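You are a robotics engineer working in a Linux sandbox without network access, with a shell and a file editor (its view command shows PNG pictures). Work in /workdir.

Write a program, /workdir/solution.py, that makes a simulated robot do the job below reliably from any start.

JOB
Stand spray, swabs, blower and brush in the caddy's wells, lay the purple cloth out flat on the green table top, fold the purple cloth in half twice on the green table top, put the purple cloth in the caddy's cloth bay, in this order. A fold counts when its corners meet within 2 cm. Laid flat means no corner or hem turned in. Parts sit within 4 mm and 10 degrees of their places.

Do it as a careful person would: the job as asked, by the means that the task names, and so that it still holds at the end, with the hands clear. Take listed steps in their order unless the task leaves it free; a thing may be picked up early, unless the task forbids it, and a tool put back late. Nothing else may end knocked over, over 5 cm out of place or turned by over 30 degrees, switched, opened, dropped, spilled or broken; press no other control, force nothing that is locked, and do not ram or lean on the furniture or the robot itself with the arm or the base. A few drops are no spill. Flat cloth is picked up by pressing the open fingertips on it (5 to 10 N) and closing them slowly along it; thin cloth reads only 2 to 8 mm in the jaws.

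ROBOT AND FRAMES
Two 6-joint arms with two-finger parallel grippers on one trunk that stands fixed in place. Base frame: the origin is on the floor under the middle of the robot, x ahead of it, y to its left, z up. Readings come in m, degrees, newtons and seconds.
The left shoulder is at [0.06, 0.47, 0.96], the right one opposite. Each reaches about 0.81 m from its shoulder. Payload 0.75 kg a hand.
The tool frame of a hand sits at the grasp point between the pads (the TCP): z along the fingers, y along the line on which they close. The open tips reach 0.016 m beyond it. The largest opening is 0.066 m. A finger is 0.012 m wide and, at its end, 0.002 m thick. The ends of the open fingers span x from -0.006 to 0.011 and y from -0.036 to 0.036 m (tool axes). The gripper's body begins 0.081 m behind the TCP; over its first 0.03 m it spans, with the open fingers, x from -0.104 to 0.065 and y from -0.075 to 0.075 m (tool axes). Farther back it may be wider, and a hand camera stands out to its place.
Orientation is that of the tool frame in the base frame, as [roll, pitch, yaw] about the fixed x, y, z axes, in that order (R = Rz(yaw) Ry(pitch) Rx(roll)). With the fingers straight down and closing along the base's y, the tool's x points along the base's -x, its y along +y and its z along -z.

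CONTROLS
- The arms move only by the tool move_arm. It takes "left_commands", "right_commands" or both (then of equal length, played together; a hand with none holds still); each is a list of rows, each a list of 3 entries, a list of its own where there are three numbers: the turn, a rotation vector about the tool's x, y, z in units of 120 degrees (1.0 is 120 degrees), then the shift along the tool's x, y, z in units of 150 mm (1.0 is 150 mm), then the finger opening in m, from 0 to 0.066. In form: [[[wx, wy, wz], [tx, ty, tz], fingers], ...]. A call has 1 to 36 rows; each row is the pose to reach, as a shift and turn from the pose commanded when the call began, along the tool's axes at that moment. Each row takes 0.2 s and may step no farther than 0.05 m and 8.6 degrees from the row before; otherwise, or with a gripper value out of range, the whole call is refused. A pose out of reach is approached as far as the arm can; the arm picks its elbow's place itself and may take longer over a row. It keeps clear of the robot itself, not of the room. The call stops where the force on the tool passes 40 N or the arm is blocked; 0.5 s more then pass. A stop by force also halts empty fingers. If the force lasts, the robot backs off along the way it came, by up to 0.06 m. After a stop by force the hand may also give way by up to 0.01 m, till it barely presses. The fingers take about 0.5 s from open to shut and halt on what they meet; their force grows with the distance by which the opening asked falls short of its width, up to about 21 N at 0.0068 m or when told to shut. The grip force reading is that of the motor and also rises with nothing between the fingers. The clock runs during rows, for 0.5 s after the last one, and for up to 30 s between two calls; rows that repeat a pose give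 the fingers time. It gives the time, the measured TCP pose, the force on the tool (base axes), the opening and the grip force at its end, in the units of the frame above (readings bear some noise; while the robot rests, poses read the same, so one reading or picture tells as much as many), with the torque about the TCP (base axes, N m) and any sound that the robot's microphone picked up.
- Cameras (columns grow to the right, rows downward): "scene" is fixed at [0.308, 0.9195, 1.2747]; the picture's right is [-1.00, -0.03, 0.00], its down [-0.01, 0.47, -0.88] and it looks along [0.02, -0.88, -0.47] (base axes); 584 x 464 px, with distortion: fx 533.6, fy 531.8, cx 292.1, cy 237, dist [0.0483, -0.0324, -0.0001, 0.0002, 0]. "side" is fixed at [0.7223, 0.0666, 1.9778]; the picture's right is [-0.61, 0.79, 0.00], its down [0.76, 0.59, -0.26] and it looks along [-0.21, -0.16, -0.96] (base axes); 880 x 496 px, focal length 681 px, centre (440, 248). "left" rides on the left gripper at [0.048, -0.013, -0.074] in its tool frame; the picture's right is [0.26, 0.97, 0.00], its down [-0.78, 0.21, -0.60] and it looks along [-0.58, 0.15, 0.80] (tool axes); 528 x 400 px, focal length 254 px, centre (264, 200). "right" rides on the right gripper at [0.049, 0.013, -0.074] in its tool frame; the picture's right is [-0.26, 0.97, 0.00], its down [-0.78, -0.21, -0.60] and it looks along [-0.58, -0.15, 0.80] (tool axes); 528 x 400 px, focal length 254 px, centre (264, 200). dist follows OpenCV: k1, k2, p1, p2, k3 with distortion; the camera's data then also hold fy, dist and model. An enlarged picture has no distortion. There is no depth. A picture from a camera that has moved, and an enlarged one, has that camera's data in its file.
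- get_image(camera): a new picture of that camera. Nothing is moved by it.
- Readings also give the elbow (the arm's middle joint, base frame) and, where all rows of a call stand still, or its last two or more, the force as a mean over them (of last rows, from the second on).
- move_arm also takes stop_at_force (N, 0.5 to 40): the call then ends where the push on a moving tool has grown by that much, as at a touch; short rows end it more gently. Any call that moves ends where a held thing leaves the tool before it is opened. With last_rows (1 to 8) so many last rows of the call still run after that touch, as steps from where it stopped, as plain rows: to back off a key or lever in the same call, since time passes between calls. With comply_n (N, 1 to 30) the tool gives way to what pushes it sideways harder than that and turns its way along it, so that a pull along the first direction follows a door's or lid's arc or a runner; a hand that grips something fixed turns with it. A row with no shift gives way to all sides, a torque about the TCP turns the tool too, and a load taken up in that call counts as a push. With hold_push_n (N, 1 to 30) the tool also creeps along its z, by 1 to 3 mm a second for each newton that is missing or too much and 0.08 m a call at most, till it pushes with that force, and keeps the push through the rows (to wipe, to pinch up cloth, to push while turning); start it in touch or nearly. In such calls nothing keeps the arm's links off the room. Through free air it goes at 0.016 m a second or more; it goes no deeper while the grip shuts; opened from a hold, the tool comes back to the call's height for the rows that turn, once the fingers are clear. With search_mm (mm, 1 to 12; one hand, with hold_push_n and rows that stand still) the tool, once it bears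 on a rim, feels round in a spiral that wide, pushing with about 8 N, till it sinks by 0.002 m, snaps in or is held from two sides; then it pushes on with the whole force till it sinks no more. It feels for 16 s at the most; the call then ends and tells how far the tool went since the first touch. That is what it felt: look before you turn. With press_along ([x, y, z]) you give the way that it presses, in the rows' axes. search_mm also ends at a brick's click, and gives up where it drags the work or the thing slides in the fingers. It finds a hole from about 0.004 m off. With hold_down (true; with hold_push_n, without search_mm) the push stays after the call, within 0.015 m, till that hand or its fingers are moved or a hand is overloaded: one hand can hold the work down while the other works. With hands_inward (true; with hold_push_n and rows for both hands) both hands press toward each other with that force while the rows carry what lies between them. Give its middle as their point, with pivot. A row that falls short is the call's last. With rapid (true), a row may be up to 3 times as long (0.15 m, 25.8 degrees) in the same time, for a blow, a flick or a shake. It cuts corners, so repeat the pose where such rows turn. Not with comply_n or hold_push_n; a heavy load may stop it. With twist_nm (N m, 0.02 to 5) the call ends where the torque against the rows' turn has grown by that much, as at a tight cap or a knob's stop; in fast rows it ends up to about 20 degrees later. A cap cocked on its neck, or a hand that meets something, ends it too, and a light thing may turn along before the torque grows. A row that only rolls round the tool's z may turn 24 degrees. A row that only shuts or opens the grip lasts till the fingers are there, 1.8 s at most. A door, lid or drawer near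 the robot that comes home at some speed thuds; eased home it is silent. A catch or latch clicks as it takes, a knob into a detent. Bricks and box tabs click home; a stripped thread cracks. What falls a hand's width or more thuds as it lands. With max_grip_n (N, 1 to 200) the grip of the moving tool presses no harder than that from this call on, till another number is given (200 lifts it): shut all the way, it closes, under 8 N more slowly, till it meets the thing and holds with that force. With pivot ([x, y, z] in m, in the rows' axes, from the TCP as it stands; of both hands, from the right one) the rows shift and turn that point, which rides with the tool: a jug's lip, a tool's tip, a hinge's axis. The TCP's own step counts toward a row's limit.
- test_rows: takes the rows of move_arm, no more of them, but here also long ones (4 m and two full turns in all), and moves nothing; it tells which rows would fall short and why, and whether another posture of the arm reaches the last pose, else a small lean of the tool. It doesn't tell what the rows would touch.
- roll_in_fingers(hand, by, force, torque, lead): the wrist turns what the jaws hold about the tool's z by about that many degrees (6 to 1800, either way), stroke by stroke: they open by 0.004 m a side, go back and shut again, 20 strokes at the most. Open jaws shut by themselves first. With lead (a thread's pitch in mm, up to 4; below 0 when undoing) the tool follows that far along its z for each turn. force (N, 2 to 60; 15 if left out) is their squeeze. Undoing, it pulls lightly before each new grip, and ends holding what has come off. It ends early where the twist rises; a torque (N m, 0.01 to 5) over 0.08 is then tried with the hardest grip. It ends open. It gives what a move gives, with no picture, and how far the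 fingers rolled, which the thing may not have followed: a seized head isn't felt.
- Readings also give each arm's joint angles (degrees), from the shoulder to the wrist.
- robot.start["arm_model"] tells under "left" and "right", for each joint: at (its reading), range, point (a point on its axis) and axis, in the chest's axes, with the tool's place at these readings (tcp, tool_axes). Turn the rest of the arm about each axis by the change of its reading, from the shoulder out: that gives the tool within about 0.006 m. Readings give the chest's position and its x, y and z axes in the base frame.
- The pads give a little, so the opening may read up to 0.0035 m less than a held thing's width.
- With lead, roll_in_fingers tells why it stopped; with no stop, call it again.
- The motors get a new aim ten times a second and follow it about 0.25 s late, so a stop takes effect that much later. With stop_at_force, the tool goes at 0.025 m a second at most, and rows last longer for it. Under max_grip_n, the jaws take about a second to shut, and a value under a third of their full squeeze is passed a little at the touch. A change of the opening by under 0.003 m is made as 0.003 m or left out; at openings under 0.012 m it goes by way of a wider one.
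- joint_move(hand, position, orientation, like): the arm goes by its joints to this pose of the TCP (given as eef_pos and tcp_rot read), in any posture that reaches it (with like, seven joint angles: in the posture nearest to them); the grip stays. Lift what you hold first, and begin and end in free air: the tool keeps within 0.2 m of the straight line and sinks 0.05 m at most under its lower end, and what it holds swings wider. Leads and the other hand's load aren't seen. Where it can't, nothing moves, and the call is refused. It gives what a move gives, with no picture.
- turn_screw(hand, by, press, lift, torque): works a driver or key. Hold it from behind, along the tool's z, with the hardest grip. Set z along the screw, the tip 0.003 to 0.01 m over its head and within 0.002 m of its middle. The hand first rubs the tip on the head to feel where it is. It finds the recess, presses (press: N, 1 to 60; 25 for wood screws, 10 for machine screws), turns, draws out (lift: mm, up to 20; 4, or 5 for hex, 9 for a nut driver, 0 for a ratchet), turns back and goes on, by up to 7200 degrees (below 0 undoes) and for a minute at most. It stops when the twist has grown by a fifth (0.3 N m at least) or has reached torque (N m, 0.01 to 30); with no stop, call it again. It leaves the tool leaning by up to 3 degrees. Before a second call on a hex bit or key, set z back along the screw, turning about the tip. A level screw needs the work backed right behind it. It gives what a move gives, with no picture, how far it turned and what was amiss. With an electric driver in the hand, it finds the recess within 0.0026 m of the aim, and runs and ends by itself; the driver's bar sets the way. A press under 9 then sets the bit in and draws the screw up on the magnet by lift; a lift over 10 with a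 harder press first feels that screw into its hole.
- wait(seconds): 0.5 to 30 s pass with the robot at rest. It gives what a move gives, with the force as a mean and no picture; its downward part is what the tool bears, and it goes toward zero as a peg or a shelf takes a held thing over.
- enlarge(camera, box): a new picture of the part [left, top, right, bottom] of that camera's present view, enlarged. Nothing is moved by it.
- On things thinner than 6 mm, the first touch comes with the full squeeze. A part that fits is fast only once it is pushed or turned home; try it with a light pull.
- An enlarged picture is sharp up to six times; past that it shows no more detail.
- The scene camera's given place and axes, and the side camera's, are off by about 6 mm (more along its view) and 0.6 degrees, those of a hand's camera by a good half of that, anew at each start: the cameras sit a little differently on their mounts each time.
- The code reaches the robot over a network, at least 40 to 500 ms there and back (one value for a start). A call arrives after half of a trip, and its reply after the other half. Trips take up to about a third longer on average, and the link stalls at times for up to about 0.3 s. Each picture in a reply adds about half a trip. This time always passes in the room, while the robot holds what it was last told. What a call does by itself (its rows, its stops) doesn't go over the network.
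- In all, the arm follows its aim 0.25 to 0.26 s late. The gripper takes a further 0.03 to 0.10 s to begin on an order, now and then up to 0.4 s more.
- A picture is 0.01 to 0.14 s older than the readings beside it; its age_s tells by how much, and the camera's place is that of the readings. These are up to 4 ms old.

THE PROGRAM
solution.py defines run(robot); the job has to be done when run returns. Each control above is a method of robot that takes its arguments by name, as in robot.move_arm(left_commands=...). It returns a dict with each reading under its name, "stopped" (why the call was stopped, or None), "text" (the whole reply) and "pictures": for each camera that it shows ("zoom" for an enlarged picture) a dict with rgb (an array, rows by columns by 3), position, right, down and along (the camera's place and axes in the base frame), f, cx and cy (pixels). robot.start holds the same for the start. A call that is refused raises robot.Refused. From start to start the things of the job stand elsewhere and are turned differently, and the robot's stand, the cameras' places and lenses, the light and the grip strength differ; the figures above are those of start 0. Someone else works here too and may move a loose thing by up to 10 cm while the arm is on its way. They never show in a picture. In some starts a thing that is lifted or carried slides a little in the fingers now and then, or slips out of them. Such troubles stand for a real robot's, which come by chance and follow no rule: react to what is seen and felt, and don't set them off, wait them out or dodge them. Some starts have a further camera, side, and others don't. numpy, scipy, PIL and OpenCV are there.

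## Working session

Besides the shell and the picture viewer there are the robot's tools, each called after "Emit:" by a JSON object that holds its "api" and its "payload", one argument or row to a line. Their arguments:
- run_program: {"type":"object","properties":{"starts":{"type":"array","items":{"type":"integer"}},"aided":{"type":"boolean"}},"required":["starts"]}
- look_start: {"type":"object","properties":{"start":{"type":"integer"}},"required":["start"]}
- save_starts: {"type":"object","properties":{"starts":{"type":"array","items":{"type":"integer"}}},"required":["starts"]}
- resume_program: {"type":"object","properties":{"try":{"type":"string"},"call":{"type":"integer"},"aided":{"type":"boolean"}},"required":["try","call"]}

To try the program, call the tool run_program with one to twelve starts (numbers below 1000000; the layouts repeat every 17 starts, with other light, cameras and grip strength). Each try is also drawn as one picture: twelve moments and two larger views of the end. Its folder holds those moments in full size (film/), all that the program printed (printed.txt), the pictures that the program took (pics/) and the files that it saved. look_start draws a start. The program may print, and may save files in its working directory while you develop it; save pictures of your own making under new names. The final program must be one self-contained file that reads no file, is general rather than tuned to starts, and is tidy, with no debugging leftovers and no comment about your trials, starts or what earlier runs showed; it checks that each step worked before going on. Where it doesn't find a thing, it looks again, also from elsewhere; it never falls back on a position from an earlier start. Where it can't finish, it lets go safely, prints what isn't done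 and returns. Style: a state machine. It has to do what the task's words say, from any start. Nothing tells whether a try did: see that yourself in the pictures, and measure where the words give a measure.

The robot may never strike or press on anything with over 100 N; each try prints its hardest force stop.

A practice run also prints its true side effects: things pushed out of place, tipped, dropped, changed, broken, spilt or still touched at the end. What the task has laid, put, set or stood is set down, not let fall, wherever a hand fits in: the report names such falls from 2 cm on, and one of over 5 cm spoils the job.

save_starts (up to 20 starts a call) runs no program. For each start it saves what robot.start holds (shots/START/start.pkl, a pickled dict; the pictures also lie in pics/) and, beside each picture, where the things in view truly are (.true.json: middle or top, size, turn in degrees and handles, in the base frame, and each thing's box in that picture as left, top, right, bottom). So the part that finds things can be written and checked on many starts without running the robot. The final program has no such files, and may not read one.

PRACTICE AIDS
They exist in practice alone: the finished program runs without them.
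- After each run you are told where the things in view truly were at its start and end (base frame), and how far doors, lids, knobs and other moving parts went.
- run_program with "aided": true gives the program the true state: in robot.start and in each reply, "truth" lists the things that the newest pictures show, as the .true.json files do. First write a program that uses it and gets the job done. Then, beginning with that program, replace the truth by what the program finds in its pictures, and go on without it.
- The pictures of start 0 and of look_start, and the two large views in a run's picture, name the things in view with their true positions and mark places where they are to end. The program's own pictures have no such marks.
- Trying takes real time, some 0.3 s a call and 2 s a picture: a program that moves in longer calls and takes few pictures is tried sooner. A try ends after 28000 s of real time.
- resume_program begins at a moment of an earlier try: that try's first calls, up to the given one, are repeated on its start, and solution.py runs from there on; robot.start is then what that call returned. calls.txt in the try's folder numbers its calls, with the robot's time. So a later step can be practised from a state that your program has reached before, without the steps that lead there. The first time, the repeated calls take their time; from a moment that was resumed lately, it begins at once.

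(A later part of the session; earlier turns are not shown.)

```bash
cd /workdir && ls -la . src exp dev runs && wc -l src/*.py exp/*.py
```

```text
.:
total 104
drwxr-xr-x  9 agent agent  4096 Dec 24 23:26 .
drwxr-xr-x 22 root  root   4096 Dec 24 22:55 ..
-rw-r--r--  1 agent agent   762 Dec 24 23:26 build.py
drwxr-xr-x  2 agent agent  4096 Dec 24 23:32 dev
drwxr-xr-x  2 agent agent  4096 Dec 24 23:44 exp
drwxr-xr-x  2 agent agent  4096 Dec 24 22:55 pics
drwxr-xr-x 13 agent agent  4096 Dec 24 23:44 runs
drwxr-xr-x 42 agent agent  4096 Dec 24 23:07 shots
-rw-r--r--  1 agent agent 58798 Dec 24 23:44 solution.py
drwxr-xr-x  2 agent agent  4096 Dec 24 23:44 src
drwxr-xr-x  3 agent agent  4096 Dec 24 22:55 start0

dev:
total 11916
drwxr-xr-x 2 agent agent    4096 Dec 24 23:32 .
drwxr-xr-x 9 agent agent    4096 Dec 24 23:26 ..
-rw-r--r-- 1 agent agent    2534 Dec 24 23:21 arm0.py
-rw-r--r-- 1 agent agent     498 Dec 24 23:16 cad0.py
-rw-r--r-- 1 agent agent  452556 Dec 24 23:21 cal.pkl
-rw-r--r-- 1 agent agent    2175 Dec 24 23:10 explib.py
-rw-r--r-- 1 agent agent     861 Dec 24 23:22 fing.py
-rw-r--r-- 1 agent agent    1487 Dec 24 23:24 fing2.py
-rw-r--r-- 1 agent agent    6583 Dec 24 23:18 fit0.py
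-rw-r--r-- 1 agent agent    1726 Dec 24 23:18 fit1.py
-rw-r--r-- 1 agent agent    1137 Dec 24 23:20 fit2.py
-rw-r--r-- 1 agent agent 1659141 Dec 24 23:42 m.png
-rw-r--r-- 1 agent agent 1246080 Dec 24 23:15 m2.png
-rw-r--r-- 1 agent agent 4287281 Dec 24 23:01 m_scene.png
-rw-r--r-- 1 agent agent 4483153 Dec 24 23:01 m_side.png
-rw-r--r-- 1 agent agent     642 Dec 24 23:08 mont.py
-rw-r--r-- 1 agent agent     947 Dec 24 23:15 prof.py
-rwxr-xr-x 1 agent agent     138 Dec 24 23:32 show.sh
-rw-r--r-- 1 agent agent     293 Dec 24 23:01 truth.py

exp:
total 24
drwxr-xr-x 2 agent agent 4096 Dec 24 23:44 .
drwxr-xr-x 9 agent agent 4096 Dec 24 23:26 ..
-rw-r--r-- 1 agent agent 3836 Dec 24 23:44 common.py
-rw-r--r-- 1 agent agent  191 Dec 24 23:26 e1.py
-rw-r--r-- 1 agent agent  981 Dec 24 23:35 e2.py
-rw-r--r-- 1 agent agent  448 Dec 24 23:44 e3.py

runs:
total 52
drwxr-xr-x 13 agent agent 4096 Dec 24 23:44 .
drwxr-xr-x  9 agent agent 4096 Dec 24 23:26 ..
drwxr-xr-x  4 agent agent 4096 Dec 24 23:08 003_start0
drwxr-xr-x  4 agent agent 4096 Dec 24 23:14 004_start14
drwxr-xr-x  4 agent agent 4096 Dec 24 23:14 004_start3
drwxr-xr-x  4 agent agent 4096 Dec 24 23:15 004_start6
drwxr-xr-x  4 agent agent 4096 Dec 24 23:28 005_start7
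drwxr-xr-x  4 agent agent 4096 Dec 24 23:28 005_start8
drwxr-xr-x  4 agent agent 4096 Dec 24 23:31 006_start7
drwxr-xr-x  4 agent agent 4096 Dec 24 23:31 006_start8
drwxr-xr-x  4 agent agent 4096 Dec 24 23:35 007_start3
drwxr-xr-x  4 agent agent 4096 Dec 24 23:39 008_start3
drwxr-xr-x  4 agent agent 4096 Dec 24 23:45 009_start3

src:
total 60
drwxr-xr-x 2 agent agent  4096 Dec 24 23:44 .
drwxr-xr-x 9 agent agent  4096 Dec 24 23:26 ..
-rw-r--r-- 1 agent agent 15617 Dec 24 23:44 a_core.py
-rw-r--r-- 1 agent agent 11028 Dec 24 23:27 b_caddy.py
-rw-r--r-- 1 agent agent  7621 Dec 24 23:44 c_survey.py
-rw-r--r-- 1 agent agent  5562 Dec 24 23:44 dev.py
-rw-r--r-- 1 agent agent  6217 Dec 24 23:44 e_clothsight.py
  388 src/a_core.py
  205 src/b_caddy.py
  149 src/c_survey.py
   78 src/dev.py
  114 src/e_clothsight.py
   57 exp/common.py
    5 exp/e1.py
   14 exp/e2.py
   11 exp/e3.py
 1021 total
```

```bash
cd /workdir && cat src/a_core.py
```

```text
import copy

import cv2
import numpy as np
from scipy import ndimage
from scipy.optimize import least_squares
from scipy.spatial.transform import Rotation

UP = np.array([0.0, 0.0, 1.0])
FINGERS_DOWN = np.diag([-1.0, 1.0, -1.0])
OPEN = 0.066
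TIP = np.array([0.003, 0.0, 0.016])     # midway between the fingertips, tool frame
HANDS = ("left", "right")


class Trouble(Exception):
    """A step did not work."""


# ------------------------------------------------------------------ geometry

def unit(v):
    v = np.asarray(v, float)
    return v / max(np.linalg.norm(v), 1e-12)


def norm(v):
    return float(np.linalg.norm(v))


def at(xy, z):
    return np.array([xy[0], xy[1], z], float)


def heading(v):
    return float(np.degrees(np.arctan2(v[1], v[0])))


def direction(degrees):
    return np.array([np.cos(np.radians(degrees)), np.sin(np.radians(degrees))])


def wrap(degrees, period=360.0):
    return (degrees + period / 2) % period - period / 2


def turn(rotvec):
    return cv2.Rodrigues(np.asarray(rotvec, float).reshape(3))[0]


def rotvec_of(matrix):
    return Rotation.from_matrix(matrix).as_rotvec()


def spin(degrees):
    return turn(UP * np.radians(degrees))


def hand_axes(yaw, lean=0.0, toward=None):
    """Fingers down, the camera facing `yaw`; then the fingers lean by `lean` toward a heading."""
    way = direction(yaw if toward is None else toward)
    return turn(np.radians(lean) * np.array([way[1], -way[0], 0.0])) @ spin(yaw) @ FINGERS_DOWN


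def lean_and_yaw(axes):
    """Splits a hand's orientation into its lean (a level rotation vector) and its yaw."""
    swing = np.cross(-UP, axes[:, 2])
    swing = unit(swing) * np.arccos(np.clip(-axes[2, 2], -1, 1))
    return swing, heading((turn(-swing) @ axes @ FINGERS_DOWN)[:, 0])


class Pose:
    def __init__(self, p, R):
        self.p, self.R = np.array(p, float), np.array(R, float)

    def __matmul__(self, other):
        return Pose(self.p + self.R @ other.p, self.R @ other.R)

    def inverse(self):
        return Pose(-self.R.T @ self.p, self.R.T)

    def point(self, local):
        return self.p + np.asarray(local) @ self.R.T

    def local(self, point):
        return (np.asarray(point) - self.p) @ self.R

    def shifted(self, by):
        return Pose(self.p + by, self.R)

    @property
    def tip(self):
        return self.point(TIP)


def tip_pose(tip, axes):
    return Pose(np.asarray(tip) - axes @ TIP, axes)


class View:
    """A picture with the pose of the camera that took it."""

    def __init__(self, picture):
        self.rgb = np.asarray(picture["rgb"])
        u, _, v = np.linalg.svd(np.array([picture[k] for k in ("right", "down", "along")], float).T)
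        self.pose = Pose(picture["position"], u @ v)
        self.f = float(picture["f"])
        self.centre = np.array([picture["cx"], picture["cy"]]) - 0.5
        self.hidden = np.zeros(self.rgb.shape[:2], bool)

    def placed(self, pose):
        other = copy.copy(self)
        other.pose = pose
        return other

    def nudged(self, x):
        return self.placed(Pose(self.pose.p + x[:3], turn(x[3:6]) @ self.pose.R))

    def project(self, points):
        d = self.pose.local(points)
        return self.centre + self.f * d[..., :2] / np.maximum(d[..., 2:], 1e-3)

    def rays(self, pixels):
        d = (np.asarray(pixels, float) - self.centre) / self.f
        return np.concatenate([d, np.ones(d.shape[:-1] + (1,))], -1) @ self.pose.R.T

    def on_plane(self, pixels, z):
        d = self.rays(pixels)
        return self.pose.p + d * (z - self.pose.p[2]) / np.minimum(d[..., 2:], -1e-3)

    def sample(self, image, points, outside=0.0):
        q = np.clip(self.project(points), -1e4, 1e4).astype(np.float32)
        return cv2.remap(np.asarray(image, np.float32), q[..., 0], q[..., 1], cv2.INTER_LINEAR,
                         borderValue=outside)


def shares(rgb, blur=0.8):
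    """The red, green and blue share of every pixel, and its brightness."""
    f = cv2.GaussianBlur(rgb.astype(np.float32), (0, 0), blur)
    total = f.sum(2) + 9
    return (f[..., 0] + 3) / total, (f[..., 1] + 3) / total, (f[..., 2] + 3) / total, f.max(2)


def is_green(rgb):
    r, g, b, _ = shares(rgb)
    return (g - r > 0.035) & (g - b > 0.015)


def is_yellow(rgb):
    r, g, b, _ = shares(rgb)
    return (r - b > 0.16) & (g > 0.6 * r) & (r > g) & (g - b > 0.1)


def is_purple(rgb):
    r, g, b, _ = shares(rgb, 0.6)
    return (b - g > 0.07) & (r - g > 0.025)


def find_edges(view, feature, points, tangents, inward, reach):
    """Looks across a model outline for the place where `feature` rises toward `inward`.

    Returns which points were found, the pixels found and the outline's normals in the picture.
    """
    q = view.project(points)
    t = view.project(points + 1e-4 * tangents) - q
    t /= np.maximum(np.linalg.norm(t, axis=1, keepdims=True), 1e-9)
    n = np.c_[-t[:, 1], t[:, 0]]
    n *= np.sign(((view.project(points + 1e-4 * inward) - q) * n).sum(1))[:, None]
    s = np.arange(-reach - 2, reach + 2.01, 0.5)
    line = q[:, None] + s[None, :, None] * n[:, None]

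    def read(image, where, outside):
        where = np.clip(where, -1e4, 1e4).astype(np.float32)
        return cv2.remap(image, where[..., 0], where[..., 1], cv2.INTER_LINEAR, borderValue=outside)

    profile = sum(read(feature, line + k * t[:, None], 0) for k in (-1, 0, 1)) / 3
    blocked = read(view.hidden.astype(np.float32), line, 1).max(1) > 0
    slope = 2 * ndimage.gaussian_filter1d(profile, 1.4, axis=1, order=1)[:, 3:-3]
    k, i = np.arange(len(q)), np.clip(slope.argmax(1), 1, slope.shape[1] - 2)
    a, b, c = slope[k, i - 1], slope[k, i], slope[k, i + 1]
    offset = s[3:-3][i] + 0.5 * np.clip(0.5 * (a - c) / np.minimum(a - 2 * b + c, -1e-6), -1, 1)
    return ~blocked & (b > 4) & (b >= a) & (b >= c), q + offset[:, None] * n, n


# ------------------------------------------------------------------ the arms

class Arm:
    """Kinematics of one arm, with the errors of its joints and of its camera's mount."""

    # one sigma of: six joint offsets, the give of four joints under weight, camera shift and turn
    SPREAD = np.r_[[0.025] * 6, 0.003, 0.005, 0.012, 0.012, [0.004] * 3, [0.006] * 3]

    def __init__(self, name, start):
        model = start["arm_model"][name]
        self.name = name
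        self.moving = [i for i, (low, high) in enumerate(model["range"]) if high > low]
        chest = Pose(start["chest position"], np.eye(3))
        self.axes = np.array([unit(model["axis"][i]) for i in self.moving])
        self.points = chest.point([model["point"][i] for i in self.moving])
        self.rest = np.radians(model["at"])[self.moving]
        self.limits = np.radians(model["range"])[self.moving]
        u, _, v = np.linalg.svd(np.array(model["tool_axes"]).T)
        self.tool = Pose(chest.point(model["tcp"]), u @ v)
        self.shoulder = self.points[1]
        self.errors = np.zeros(len(self.SPREAD))
        self.note(start)
        self.aim = self.read
        self.opening = OPEN
        self.mount = self.read.inverse() @ View(start["pictures"][name]).pose

    def note(self, reply):
        self.q = np.radians(reply[self.name + "_joint angles"])[self.moving]
        self.read = Pose(reply[self.name + "_eef_pos"],
                         Rotation.from_euler("xyz", reply[self.name + "_tcp_rot"], degrees=True).as_matrix())
        self.width = reply[self.name + "_gripper_width"]
        self.squeeze = reply[self.name + "_finger_force"]
        self.force = np.array(reply[self.name + "_ft_force"])

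    def chain(self, q):
        """The joints' axes and points and the tool's pose at these angles."""
        R, t, axes, points = np.eye(3), np.zeros(3), [], []
        for axis, point, angle in zip(self.axes, self.points, q - self.rest):
            axes.append(R @ axis)
            points.append(R @ point + t)
            step = turn(axis * angle)
            t, R = t + R @ (point - step @ point), R @ step
        return np.array(axes), np.array(points), Pose(t, R) @ self.tool

    def weight_torques(self, q):
        axes, points, tool = self.chain(q)
        masses = [(0.8, (points[1] + points[2]) / 2, 1), (0.7, (points[2] + points[4]) / 2, 2),
                  (0.8, tool.point([0, 0, -0.12]), 4)]
        return np.array([sum(-9.81 * m * ((c[1] - p[1]) * a[0] - (c[0] - p[0]) * a[1])
                             for m, c, last in masses if j <= last)
                         for j, (a, p) in enumerate(zip(axes, points)) if 1 <= j <= 4])

    def joint_errors(self, q, errors):
        return errors[:6] + np.r_[0, errors[6:10] * self.weight_torques(q), 0]

    def correction(self, q, errors=None):
        """The motion that takes the tool from where it is read to where it is."""
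        errors = self.errors if errors is None else errors
        return self.chain(q + self.joint_errors(q, errors))[2] @ self.chain(q)[2].inverse()

    def camera(self, q, read_camera, errors=None):
        errors = self.errors if errors is None else errors
        return self.correction(q, errors) @ read_camera @ Pose(errors[10:13], turn(errors[13:16]))

    @property
    def pose(self):
        return self.correction(self.q) @ self.read

    def bearing(self, point):
        return heading(np.asarray(point)[:2] - self.shoulder[:2])

    def solve(self, pose, seed=None):
        """The joint readings at which the tool truly has this pose, or None."""
        if seed is None:
            q = self.rest.copy()
            q[0] += np.radians(wrap(self.bearing(pose.p) - self.bearing(self.tool.p))) * self.axes[0, 2]
            yaw = wrap(lean_and_yaw(pose.R)[1] - self.bearing(pose.p))
            q[5] = np.radians(yaw) * np.sign(self.axes[5, 2])
        else:
            q = seed + self.joint_errors(seed, self.errors)
        for _ in range(40):
            axes, points, tool = self.chain(q)
            miss = np.r_[pose.p - tool.p, 0.2 * rotvec_of(pose.R @ tool.R.T)]
            if norm(miss) < 2e-5:
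                return q - self.joint_errors(q, self.errors)
            jacobian = np.c_[np.cross(axes, tool.p - points), 0.2 * axes].T
            step = np.linalg.solve(jacobian.T @ jacobian + 2e-5 * np.eye(6), jacobian.T @ miss)
            q = q + step * min(1.0, 0.4 / norm(step))
        return None

    def reaches(self, pose, margin=3.0):
        if norm(pose.point([0, 0, -0.2]) - self.shoulder) > 0.602:
            return False
        q = self.solve(pose)
        slack = np.radians(margin)
        return q is not None and bool(np.all((q > self.limits[:, 0] + slack) & (q < self.limits[:, 1] - slack)))

    def between(self, a, b, share):
        """The pose part of the way from a to b; the wrist never turns through its stops."""
        (lean_a, yaw_a), (lean_b, yaw_b) = lean_and_yaw(a.R), lean_and_yaw(b.R)
        yaw_a = self.bearing(a.p) + wrap(yaw_a - self.bearing(a.p))
        yaw_b = self.bearing(b.p) + wrap(yaw_b - self.bearing(b.p))
        R = turn(lean_a + share * (lean_b - lean_a)) @ spin(yaw_a + share * (yaw_b - yaw_a)) @ FINGERS_DOWN
        return tip_pose(a.tip + share * (b.tip - a.tip), R)

    def steps_needed(self, a, b, step):
        marks = [self.between(a, b, s).R for s in np.linspace(0, 1, 5)]
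        angle = 4 * max(np.degrees(norm(rotvec_of(m.T @ n))) for m, n in zip(marks, marks[1:]))
        return int(np.ceil(max(norm(b.p - a.p) / step, angle / 7.5, 1e-6)))


class Rig:
    """Moves the hands and takes pictures, in true coordinates."""

    def __init__(self, robot):
        self.robot, self.start = robot, robot.start
        self.arms = {name: Arm(name, robot.start) for name in HANDS}
        self.reply = robot.start

    def note(self, reply):
        self.reply = reply
        for arm in self.arms.values():
            arm.note(reply)
        return reply

    def send(self, rows, **options):
        """One call. rows: for each hand a list of (pose as read, finger opening)."""
        commands = {}
        for name, line in rows.items():
            aim = self.arms[name].aim
            commands[name + "_commands"] = [
                [(np.degrees(rotvec_of(aim.R.T @ pose.R)) / 120).tolist(), (aim.local(pose.p) / 0.15).tolist(),
                 float(np.clip(opening, 0, OPEN))] for pose, opening in line]
        try:
            reply = self.note(self.robot.move_arm(**commands, **options))
        except self.robot.Refused as refusal:
            raise Trouble(f"a move was refused ({refusal})")
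        for name, line in rows.items():
            arm = self.arms[name]
            arm.aim, arm.opening = line[-1]
            if reply["stopped"]:
                arm.aim = arm.read
        return reply

    def follow(self, paths, step=0.04, openings=None, rest=0, **options):
        """Takes the hands through their waypoints together. Returns why it stopped, if it did."""
        here = {name: self.aimed(name) for name in paths}
        rows = {name: [] for name in paths}
        seeds = {name: self.arms[name].q for name in paths}
        for leg in zip(*paths.values()):
            goals = dict(zip(paths, leg))
            count = max(self.arms[n].steps_needed(here[n], goals[n], step) for n in paths)
            for name in paths:
                arm = self.arms[name]
                for i in range(1, count + 1):
                    seeds[name] = arm.solve(arm.between(here[name], goals[name], i / count), seeds[name])
                    if seeds[name] is None:
                        raise Trouble(f"the {name} hand's way leads out of its reach")
                    rows[name].append((arm.chain(seeds[name])[2], (openings or {}).get(name, arm.opening)))
            here = goals
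        for line in rows.values():
            line += [line[-1]] * rest
        total = len(next(iter(rows.values())))
        for first in range(0, total, 36):
            reply = self.send({name: line[first:first + 36] for name, line in rows.items()}, **options)
            if reply["stopped"]:
                return reply["stopped"]
        return None

    def aimed(self, name):
        arm = self.arms[name]
        return arm.correction(arm.q) @ arm.aim

    def go(self, name, *poses, opening=None, **options):
        return self.follow({name: poses}, openings=None if opening is None else {name: opening}, **options)

    def settle(self, name, pose, within=0.002, tries=3):
        """Corrects the hand until it rests at the pose."""
        arm = self.arms[name]
        for _ in range(tries):
            if norm(arm.pose.tip - pose.tip) < within and norm(rotvec_of(arm.pose.R.T @ pose.R)) < 0.012:
                break
            arm.aim = arm.read
            self.go(name, pose)

    def set_fingers(self, openings, rows=1, **options):
        """Moves only the fingers, evenly over so many rows."""
        lines = {}
        for name, opening in openings.items():
            arm = self.arms[name]
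            lines[name] = [(arm.aim, w) for w in np.linspace(arm.opening, opening, rows + 1)[1:]]
        return self.send(lines, **options)

    def look(self, camera, box=None):
        if box is None:
            view = View(self.robot.get_image(camera=camera)["pictures"][camera])
        else:
            view = View(self.robot.enlarge(camera=camera, box=[int(v) for v in box])["pictures"]["zoom"])
        if camera in self.arms:
            arm = self.arms[camera]
            view.arm, view.q, view.read, view.width = arm, arm.q, view.pose, arm.width
            view.pose = arm.camera(arm.q, view.read)
            view.hand = view.pose @ (arm.mount @ Pose(arm.errors[10:13], turn(arm.errors[13:16]))).inverse()
        return view
```

```bash
cd /workdir && cat src/b_caddy.py src/c_survey.py
```

```text
# ------------------------------------------------------------------ the caddy and the table

TABLE_Z = 0.74
FINGER_CORNERS = np.array([[0.008, -0.0333, 0.016], [0.008, 0.0333, 0.016]])


def rounded_outline(half_x, half_y, radius, step=0.006):
    """Points and outward normals of a rectangle with round corners."""
    points, normals = [], []
    for k, corner in enumerate([(1, 1), (-1, 1), (-1, -1), (1, -1)]):
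        for angle in (15, 45, 75):
            normals.append(direction(90 * k + angle))
            points.append(np.multiply(corner, [half_x - radius, half_y - radius]) + radius * normals[-1])
    for side in (-1, 1):
        for y in np.arange(radius + 0.002 - half_y, half_y - radius, step):
            points.append([side * half_x, y])
            normals.append([side, 0])
        for x in np.arange(radius + 0.002 - half_x, half_x - radius, step):
            points.append([x, side * half_y])
            normals.append([0, side])
    return np.array(points), np.array(normals, float)


def top_view(views, masks, xs, ys, z):
    """The mean of the views' masks on a level grid, and how many views see each cell."""
    grid = np.stack(np.broadcast_arrays(xs[None], ys[:, None], z), -1)
    total = seen = 0
    for view, mask in zip(views, masks):
        total = total + view.sample(mask * ~view.hidden, grid)
        seen = seen + view.sample(~view.hidden, grid)
    return total / np.maximum(seen, 0.5), seen


class Caddy:
    """The yellow tray. Its frame lies on the table under its middle, y toward the wells."""

    HALF = (0.105, 0.17)
    RIM_Z, INSERT_Z, FLOOR_Z = 0.026, 0.022, 0.004
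    WALL, DIVIDER_Y, FILLET = 0.0042, 0.0425, 0.009
    WELL_Y = 0.1345
    WELLS = {"spray": (0.0759, 0.0181), "swabs": (0.0269, 0.0232),
             "blower": (-0.0289, 0.015), "brush": (-0.0788, 0.012)}
    BAY, BAY_HALF = (0.0, -0.064), 0.101

    def __init__(self, x, y, yaw):
        self.place = np.array([x, y, yaw])
        self.pose = Pose([x, y, TABLE_Z], turn(UP * yaw))

    def well(self, name, z=INSERT_Z):
        return self.pose.point([self.WELLS[name][0], self.WELL_Y, z])

    @classmethod
    def search(cls, views):
        """Finds the caddy roughly, anywhere before the robot."""
        cell = 0.005
        xs, ys = np.arange(-0.05, 1.1, cell), np.arange(-0.9, 0.9, cell)
        yellow = top_view(views, [is_yellow(v.rgb) for v in views], xs, ys, TABLE_Z + 0.02)[0]
        green = top_view(views, [is_green(v.rgb) for v in views], xs, ys, TABLE_Z + 0.02)[0]
        span = np.arange(-45, 46) * cell
        a, b = np.meshgrid(span, span)
        best = (0.0, None)
        for yaw in np.radians(np.arange(0, 360, 4)):
            u, v = a * np.cos(yaw) + b * np.sin(yaw), b * np.cos(yaw) - a * np.sin(yaw)
            inside = (abs(u) < cls.HALF[0]) & (abs(v) < cls.HALF[1])
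            around = (abs(u) < cls.HALF[0] + 0.03) & (abs(v) < cls.HALF[1] + 0.03)
            dark = (abs(u) < cls.HALF[0] - cls.WALL) & (v > cls.DIVIDER_Y) & (v < cls.HALF[1] - cls.WALL)
            score = (cv2.matchTemplate(yellow, np.float32(2 * (inside & ~dark) - 1 * around), cv2.TM_CCORR)
                     + cv2.matchTemplate(green, np.float32(1 * around - 2 * inside), cv2.TM_CCORR))
            j, i = np.unravel_index(score.argmax(), score.shape)
            if score[j, i] > best[0]:
                best = (score[j, i], (xs[i + 45], ys[j + 45], np.radians(wrap(np.degrees(yaw)))))
        return cls(*best[1]) if best[0] * cell ** 2 > 0.018 else None

    def outline(self, eye, wells):
        """Its edges as seen from `eye`, in its own frame: points, ways to the yellow side, weights."""
        eye = self.pose.local(eye)
        p, n = rounded_outline(*self.HALF, 0.012)
        out = ((eye[:2] - p) * n).sum(1)
        foot, slant = out > 0, np.hypot(out, eye[2])
        inset = np.where(foot, self.FILLET * (1 - eye[2] / slant), 0)
        parts = [(np.c_[p - n * inset[:, None], np.where(foot, self.FILLET * (1 - out / slant), self.RIM_Z)],
                  -n, np.where(foot, 0.3, 1.0))]
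        p, n = rounded_outline(self.HALF[0] - self.WALL, self.HALF[1] - self.WALL, 0.008)
        x = np.arange(-0.09, 0.091, 0.006)
        beyond = p[:, 1] > self.DIVIDER_Y + 0.005
        p, n = np.r_[p[beyond], np.c_[x, 0 * x + self.DIVIDER_Y]], np.r_[n[beyond], np.c_[0 * x, 0 * x - 1]]
        wall_seen = ((eye[:2] - p) * n).sum(1) < 0
        parts.append((np.c_[p, np.where(wall_seen, self.INSERT_Z, self.RIM_Z)], n, np.full(len(p), 0.7)))
        n = direction(np.arange(0, 360, 18)).T
        for name in wells:
            x, radius = self.WELLS[name]
            parts.append((np.c_[[x, self.WELL_Y] + radius * n, np.full(len(n), self.INSERT_Z)], -n, np.ones(len(n))))
        return [np.concatenate(part) for part in zip(*parts)]

    def sighting(self, view, reach, wells):
        """Finds the caddy's edges in a view. Returns a function of a view and a caddy: their misses."""
        f = view.rgb.astype(np.float32)
        feature = f[..., 0] - f[..., 2]
        if reach > 2:
            feature = 400 * np.clip(feature / (f.sum(2) + 5), -0.02, 0.26)
        local, way, weight = self.outline(view.pose.p, wells)
        way = np.c_[way, 0 * weight] @ self.pose.R.T
        found, pixels, normals = find_edges(view, feature, self.pose.point(local), np.cross(UP, way), way, reach)
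        local, weight, pixels, normals = local[found], weight[found], pixels[found], normals[found]
        return lambda v, caddy: weight * ((v.project(caddy.pose.point(local)) - pixels) * normals).sum(1)

    def align(self, view, wells, rough=True):
        """Moves the view's camera until the caddy's edges fit. Returns the view and the misses, or None."""
        view, x = view.nudged(self.rough_fit(view)) if rough else view, np.zeros(6)
        stages = [(14, 0.004), (9, 0.006), (5, 0.01), (3, 0.02), (1.5, 0.02)]
        for reach, slack in stages if rough else stages[1:]:
            misses = self.sighting(view.nudged(x), reach, wells)
            if len(misses(view, self)) < 50:
                return None
            x = least_squares(lambda y: np.r_[misses(view.nudged(y), self), y[:3] / slack], x, loss="soft_l1",
                              f_scale=reach / 7, x_scale=0.01, max_nfev=25).x
        return (view.nudged(x), misses) if np.median(abs(misses(view.nudged(x), self))) < 0.4 else None

    def rough_fit(self, view):
        """The shift and turn of the camera that bring the caddy's colours onto the caddy."""
        cell = 0.004
        u, v = np.meshgrid(np.arange(-58, 59) * cell, np.arange(-74, 75) * cell)
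        grid = np.stack([u, v, 0 * u + 0.02], -1)
        u, v = u[24:-24, 24:-24], v[24:-24, 24:-24]
        inside = (abs(u) < self.HALF[0]) & (abs(v) < self.HALF[1])
        dark = (abs(u) < self.HALF[0] - self.WALL) & (v > self.DIVIDER_Y) & (v < self.HALF[1] - self.WALL)
        colours = ((is_yellow(view.rgb), inside & ~dark), (is_green(view.rgb), ~inside))
        middle, best = self.pose.point([0, 0, 0.02]), (-np.inf, None)
        for yaw in range(-12, 13, 3):
            eye = view.placed(Pose(middle + spin(yaw) @ (view.pose.p - middle), spin(yaw) @ view.pose.R))
            score = sum(cv2.matchTemplate(eye.sample(mask, self.pose.point(grid)), np.float32(2 * pattern - 1),
                                          cv2.TM_CCORR) for mask, pattern in colours)
            j, i = np.unravel_index(score.argmax(), score.shape)
            if score[j, i] > best[0]:
                seen = self.pose.point([(i - 24) * cell, (j - 24) * cell, 0.02])
                swing = turn(np.cross(unit(seen - eye.pose.p), unit(middle - eye.pose.p)))
                best = (score[j, i], np.r_[eye.pose.p - view.pose.p, rotvec_of(swing @ spin(yaw))])
        return best[1]


def finger_pixels(views):
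    """Where the open fingers show: what stays dark in pictures taken from many places."""
    brightest = np.percentile([cv2.GaussianBlur(v.rgb.max(2), (0, 0), 0.7) for v in views], 85, axis=0)
    dark = cv2.morphologyEx(np.uint8(brightest < 0.5 * np.median(brightest[:100])), cv2.MORPH_OPEN, np.ones((2, 2)))
    labels, count = ndimage.label(dark)
    sizes = ndimage.sum(dark, labels, np.arange(count + 1))
    return sizes[labels] > 2000


def finger_corners(arm, view, fingers):
    """The pixels of the two fingertips' nearer corners."""
    rows, columns = np.nonzero(fingers)
    pixels, corners = np.c_[columns, rows], []
    for corner in FINGER_CORNERS:
        nominal = view.placed(arm.mount).project(corner)
        near = pixels[np.linalg.norm(pixels - nominal, axis=1) < 45]
        inward = -np.sign(corner[1]) * (1.0 if corner[1] * arm.mount.p[1] > 0 else 0.5)
        corners.append(near[np.argmax(near @ [inward, -1])] if len(near) else nominal)
    return np.array(corners, float)


def calibrate(arms, caddy, sightings, corners):
    """Fits both arms' errors and the caddy's place to all sightings of the caddy and of the fingertips."""
    size = len(Arm.SPREAD)
    ends = {name: slice(3 + size * i, 3 + size * (i + 1)) for i, name in enumerate(arms)}

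    def misses(x):
        tray, parts = Caddy(*(caddy.place + 0.01 * x[:3])), [x[3:], 0.05 * x[:3]]
        for view, miss in sightings:
            errors = x[ends[view.arm.name]] * Arm.SPREAD
            e = miss(view.placed(view.arm.camera(view.q, view.read, errors)), tray)
            parts.append(0.8 * e / (1 + (e / 0.6) ** 2) ** 0.25)
        for name, (view, pixels) in corners.items():
            errors = x[ends[name]] * Arm.SPREAD
            mounted = view.placed(arms[name].mount @ Pose(errors[10:13], turn(errors[13:16])))
            parts.append((mounted.project(FINGER_CORNERS) - pixels).ravel() / 1.5)
        return np.concatenate(parts)

    x = np.concatenate([np.zeros(3)] + [arm.errors / Arm.SPREAD for arm in arms.values()])
    x = least_squares(misses, x, method="lm", max_nfev=25 * len(x)).x
    for name, arm in arms.items():
        arm.errors = x[ends[name]] * Arm.SPREAD
    return Caddy(*(caddy.place + 0.01 * x[:3]))


class Table:
    """The green top as a box in x and y; walls may stand at its edges."""

    def __init__(self, views, caddy):
        cell = 0.004
        xs, ys = np.arange(0.0, 1.2, cell), np.arange(-1.0, 0.8, cell)
        green = top_view(views, [is_green(v.rgb) for v in views], xs, ys, TABLE_Z)[0] > 0.45
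        labels, count = ndimage.label(ndimage.binary_opening(green, iterations=2))
        if not count:
            raise Trouble("the green table top was not found")
        green = labels == np.bincount(labels[labels > 0]).argmax()
        columns = np.nonzero(green.sum(0) > 0.3 * green.sum(0).max())[0]
        rows = np.nonzero(green.sum(1) > 0.3 * green.sum(1).max())[0]
        self.low = np.array([xs[columns[0]], ys[rows[0]]])
        self.high = np.array([xs[columns[-1]], ys[rows[-1]]])

    def inset(self, points):
        """How far inside the edges the points lie."""
        xy = np.asarray(points)[..., :2]
        return np.minimum(xy - self.low, self.high - xy).min(-1)
# ------------------------------------------------------------------ getting to know the place

# points on the outside of a gripper, tool frame
HAND_BODY = np.array([[x, y, z] for x, y, z in
                      [(0.065, 0.0, -0.075), (0.03, 0.075, -0.081), (0.03, -0.075, -0.081), (-0.04, 0.075, -0.081),
                       (-0.04, -0.075, -0.081), (-0.104, 0.03, -0.081), (-0.104, -0.03, -0.081),
                       (-0.14, 0.03, -0.14), (-0.14, -0.03, -0.14), (-0.11, 0.0, -0.2)]])


class Site:
    """What is known of the place, and the free moves within it."""

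    SAFE_Z = TABLE_Z + 0.19

    def __init__(self, rig):
        self.rig, self.arms = rig, rig.arms
        self.caddy = self.table = None
        self.plain = {hand: View(rig.start["pictures"][hand]) for hand in HANDS}
        self.fingers = {}
        self.views = []

    def look(self, hand, around=None):
        """A picture from the hand, enlarged to the given points if there are any."""
        arm = self.arms[hand]
        box = None
        if around is not None:
            pixels = self.plain[hand].placed(arm.camera(arm.q, arm.read @ arm.mount)).project(around)
            size = np.array(self.plain[hand].rgb.shape[1::-1])
            half = np.clip((np.ptp(pixels, axis=0) / size).max(), 0.2, 1.0) * size / 2
            middle = np.clip((pixels.min(0) + pixels.max(0)) / 2, half, size - half)
            box = np.r_[middle - half, middle + half]
        view = self.rig.look(hand, box)
        if hand in self.fingers and view.width > OPEN - 0.003:
            scale = view.f / self.plain[hand].f
            shift = view.centre - scale * self.plain[hand].centre
            view.hidden = cv2.warpAffine(np.uint8(self.fingers[hand]), np.c_[scale * np.eye(2), shift],
                                         view.rgb.shape[1::-1], flags=cv2.INTER_NEAREST) > 0
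        return view

    def clear_of_walls(self, pose, gap=0.015):
        body = pose.point(HAND_BODY)
        if self.table is None:
            return body[:, 0].max() < self.caddy.pose.p[0] + 0.22
        return body[:, 0].max() < self.table.high[0] - gap and body[:, 1].min() > self.table.low[1] + gap

    def allows(self, hand, *poses):
        return all(self.clear_of_walls(p) and self.arms[hand].reaches(p) for p in poses)

    def travel(self, hand, pose, opening=None, height=SAFE_Z, step=0.045):
        """Goes to the pose, by way of a safe height."""
        arm, here = self.arms[hand], self.rig.aimed(hand)
        way = []
        if norm(here.tip[:2] - pose.tip[:2]) > 0.03:
            for end in (here, pose):
                if end.tip[2] < height - 0.01:
                    way.append(self.raised(arm, end, height))
        stopped = self.rig.go(hand, *way, pose, opening=opening, step=step)
        if stopped:
            raise Trouble(f"the {hand} hand was stopped on its way ({stopped})")

    @staticmethod
    def raised(arm, pose, height):
        """The pose lifted to a height, and drawn in as far as the arm's reach demands."""
        pose = pose.shifted(UP * (height - pose.tip[2]))
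        for _ in range(12):
            if arm.reaches(pose, margin=0):
                break
            pose = pose.shifted(at(-0.01 * direction(arm.bearing(pose.p)), 0))
        return pose

    def park(self, hand):
        side = np.sign(self.arms[hand].shoulder[1])
        self.travel(hand, tip_pose([0.33, 0.44 * side, TABLE_Z + 0.3], hand_axes(0)), opening=OPEN)

    def viewpoint(self, hand, target, yaw, lean, distance):
        """A pose from which the hand's camera shows the target beyond the fingertips."""
        axes = hand_axes(yaw, lean)
        line = unit([-0.3, 0.0, 1.0])
        return Pose(target - axes @ (self.arms[hand].mount.p + distance * line), axes)

    def survey(self):
        """Finds caddy and table, and learns from the caddy how far off the arms' readings are."""
        self.caddy = self.find_caddy()
        sightings, corners = [], {}
        for hand, other in (("left", "right"), ("right", "left")):
            self.park(other)
            views = []
            for pose in self.caddy_viewpoints(hand):
                self.travel(hand, pose)
                views.append(self.look(hand))
            fingers = finger_pixels(views)
            self.fingers[hand] = ndimage.binary_dilation(fingers, iterations=3)
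            corners[hand] = (views[0], finger_corners(self.arms[hand], views[0], fingers))
            for view in views:
                view.hidden = self.fingers[hand]
            if hand == "left":
                self.caddy = Caddy.search(views) or self.caddy
            fits = [fit for fit in (self.caddy.align(v, Caddy.WELLS) for v in views) if fit]
            if len(fits) < 4:
                raise Trouble(f"the {hand} camera did not see the caddy well")
            sightings += fits
            self.views += views
        self.caddy = calibrate(self.arms, self.caddy, sightings, corners)
        self.refresh_views()
        fits = [fit for fit in (self.caddy.align(v, Caddy.WELLS, rough=False) for v in self.views) if fit]
        self.caddy = calibrate(self.arms, self.caddy, fits, corners)
        self.refresh_views()
        DEV.show("calib", len(sightings), len(fits), self.caddy.place, [a.errors / Arm.SPREAD for a in self.arms.values()], [c[1] for c in corners.values()])  # DEV
        DEV.show("calib miss", np.array([np.median(abs(m(v.placed(v.arm.camera(v.q, v.read)), self.caddy))) for v, m in fits]))  # DEV
        for tip, yaw in (([0.3, -0.25, 0.36], 10), ([0.3, -0.38, 0.36], -40)):
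            self.travel("right", tip_pose(np.add(tip, UP * TABLE_Z), hand_axes(yaw)))
            self.views.append(self.look("right"))
        self.table = Table(self.views, self.caddy)
        [DEV.view("survey", v) for v in self.views]  # DEV
        DEV.show("table", self.table.low, self.table.high)  # DEV

    def refresh_views(self):
        for view in self.views:
            view.pose = view.arm.camera(view.q, view.read)

    def find_caddy(self):
        caddy = Caddy.search(list(self.plain.values()))
        if caddy is None:
            for hand in HANDS:
                self.park(hand)
            height, width = self.rig.start["pictures"]["scene"]["rgb"].shape[:2]
            caddy = Caddy.search([self.rig.look("scene", (0, 0, width, height))])
        if caddy is None:
            raise Trouble("the caddy was not found")
        return caddy

    def caddy_viewpoints(self, hand):
        """Poses from which the hand sees the caddy, as different from each other as they can be."""
        arm, poses = self.arms[hand], []
        target = self.caddy.pose.p
        for swing in range(-80, 81, 20):
            for lean in (-15, 0, 15, 30, 45):
                for distance in (0.29, 0.35, 0.42, 0.5):
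                    pose = self.viewpoint(hand, target, arm.bearing(target) + swing, lean, distance)
                    if (pose.tip[2] > self.SAFE_Z - 0.02 and pose.p[0] > 0.27 and abs(pose.p[1]) < 0.4
                            and pose.p[1] * np.sign(arm.shoulder[1]) > -0.12 and self.allows(hand, pose)):
                        poses.append(pose)
        if len(poses) < 5:
            raise Trouble(f"the {hand} hand cannot get a view of the caddy")
        angles = np.array([arm.solve(pose) for pose in poses]) * [2, 2, 2, 1.5, 1.5, 0.7]
        chosen = [int(np.argmax(np.linalg.norm(angles - angles.mean(0), axis=1)))]
        while len(chosen) < min(8, len(poses)):
            chosen.append(int(np.linalg.norm(angles[:, None] - angles[chosen], axis=2).min(1).argmax()))
        return [poses[i] for i in sorted(chosen)]
```

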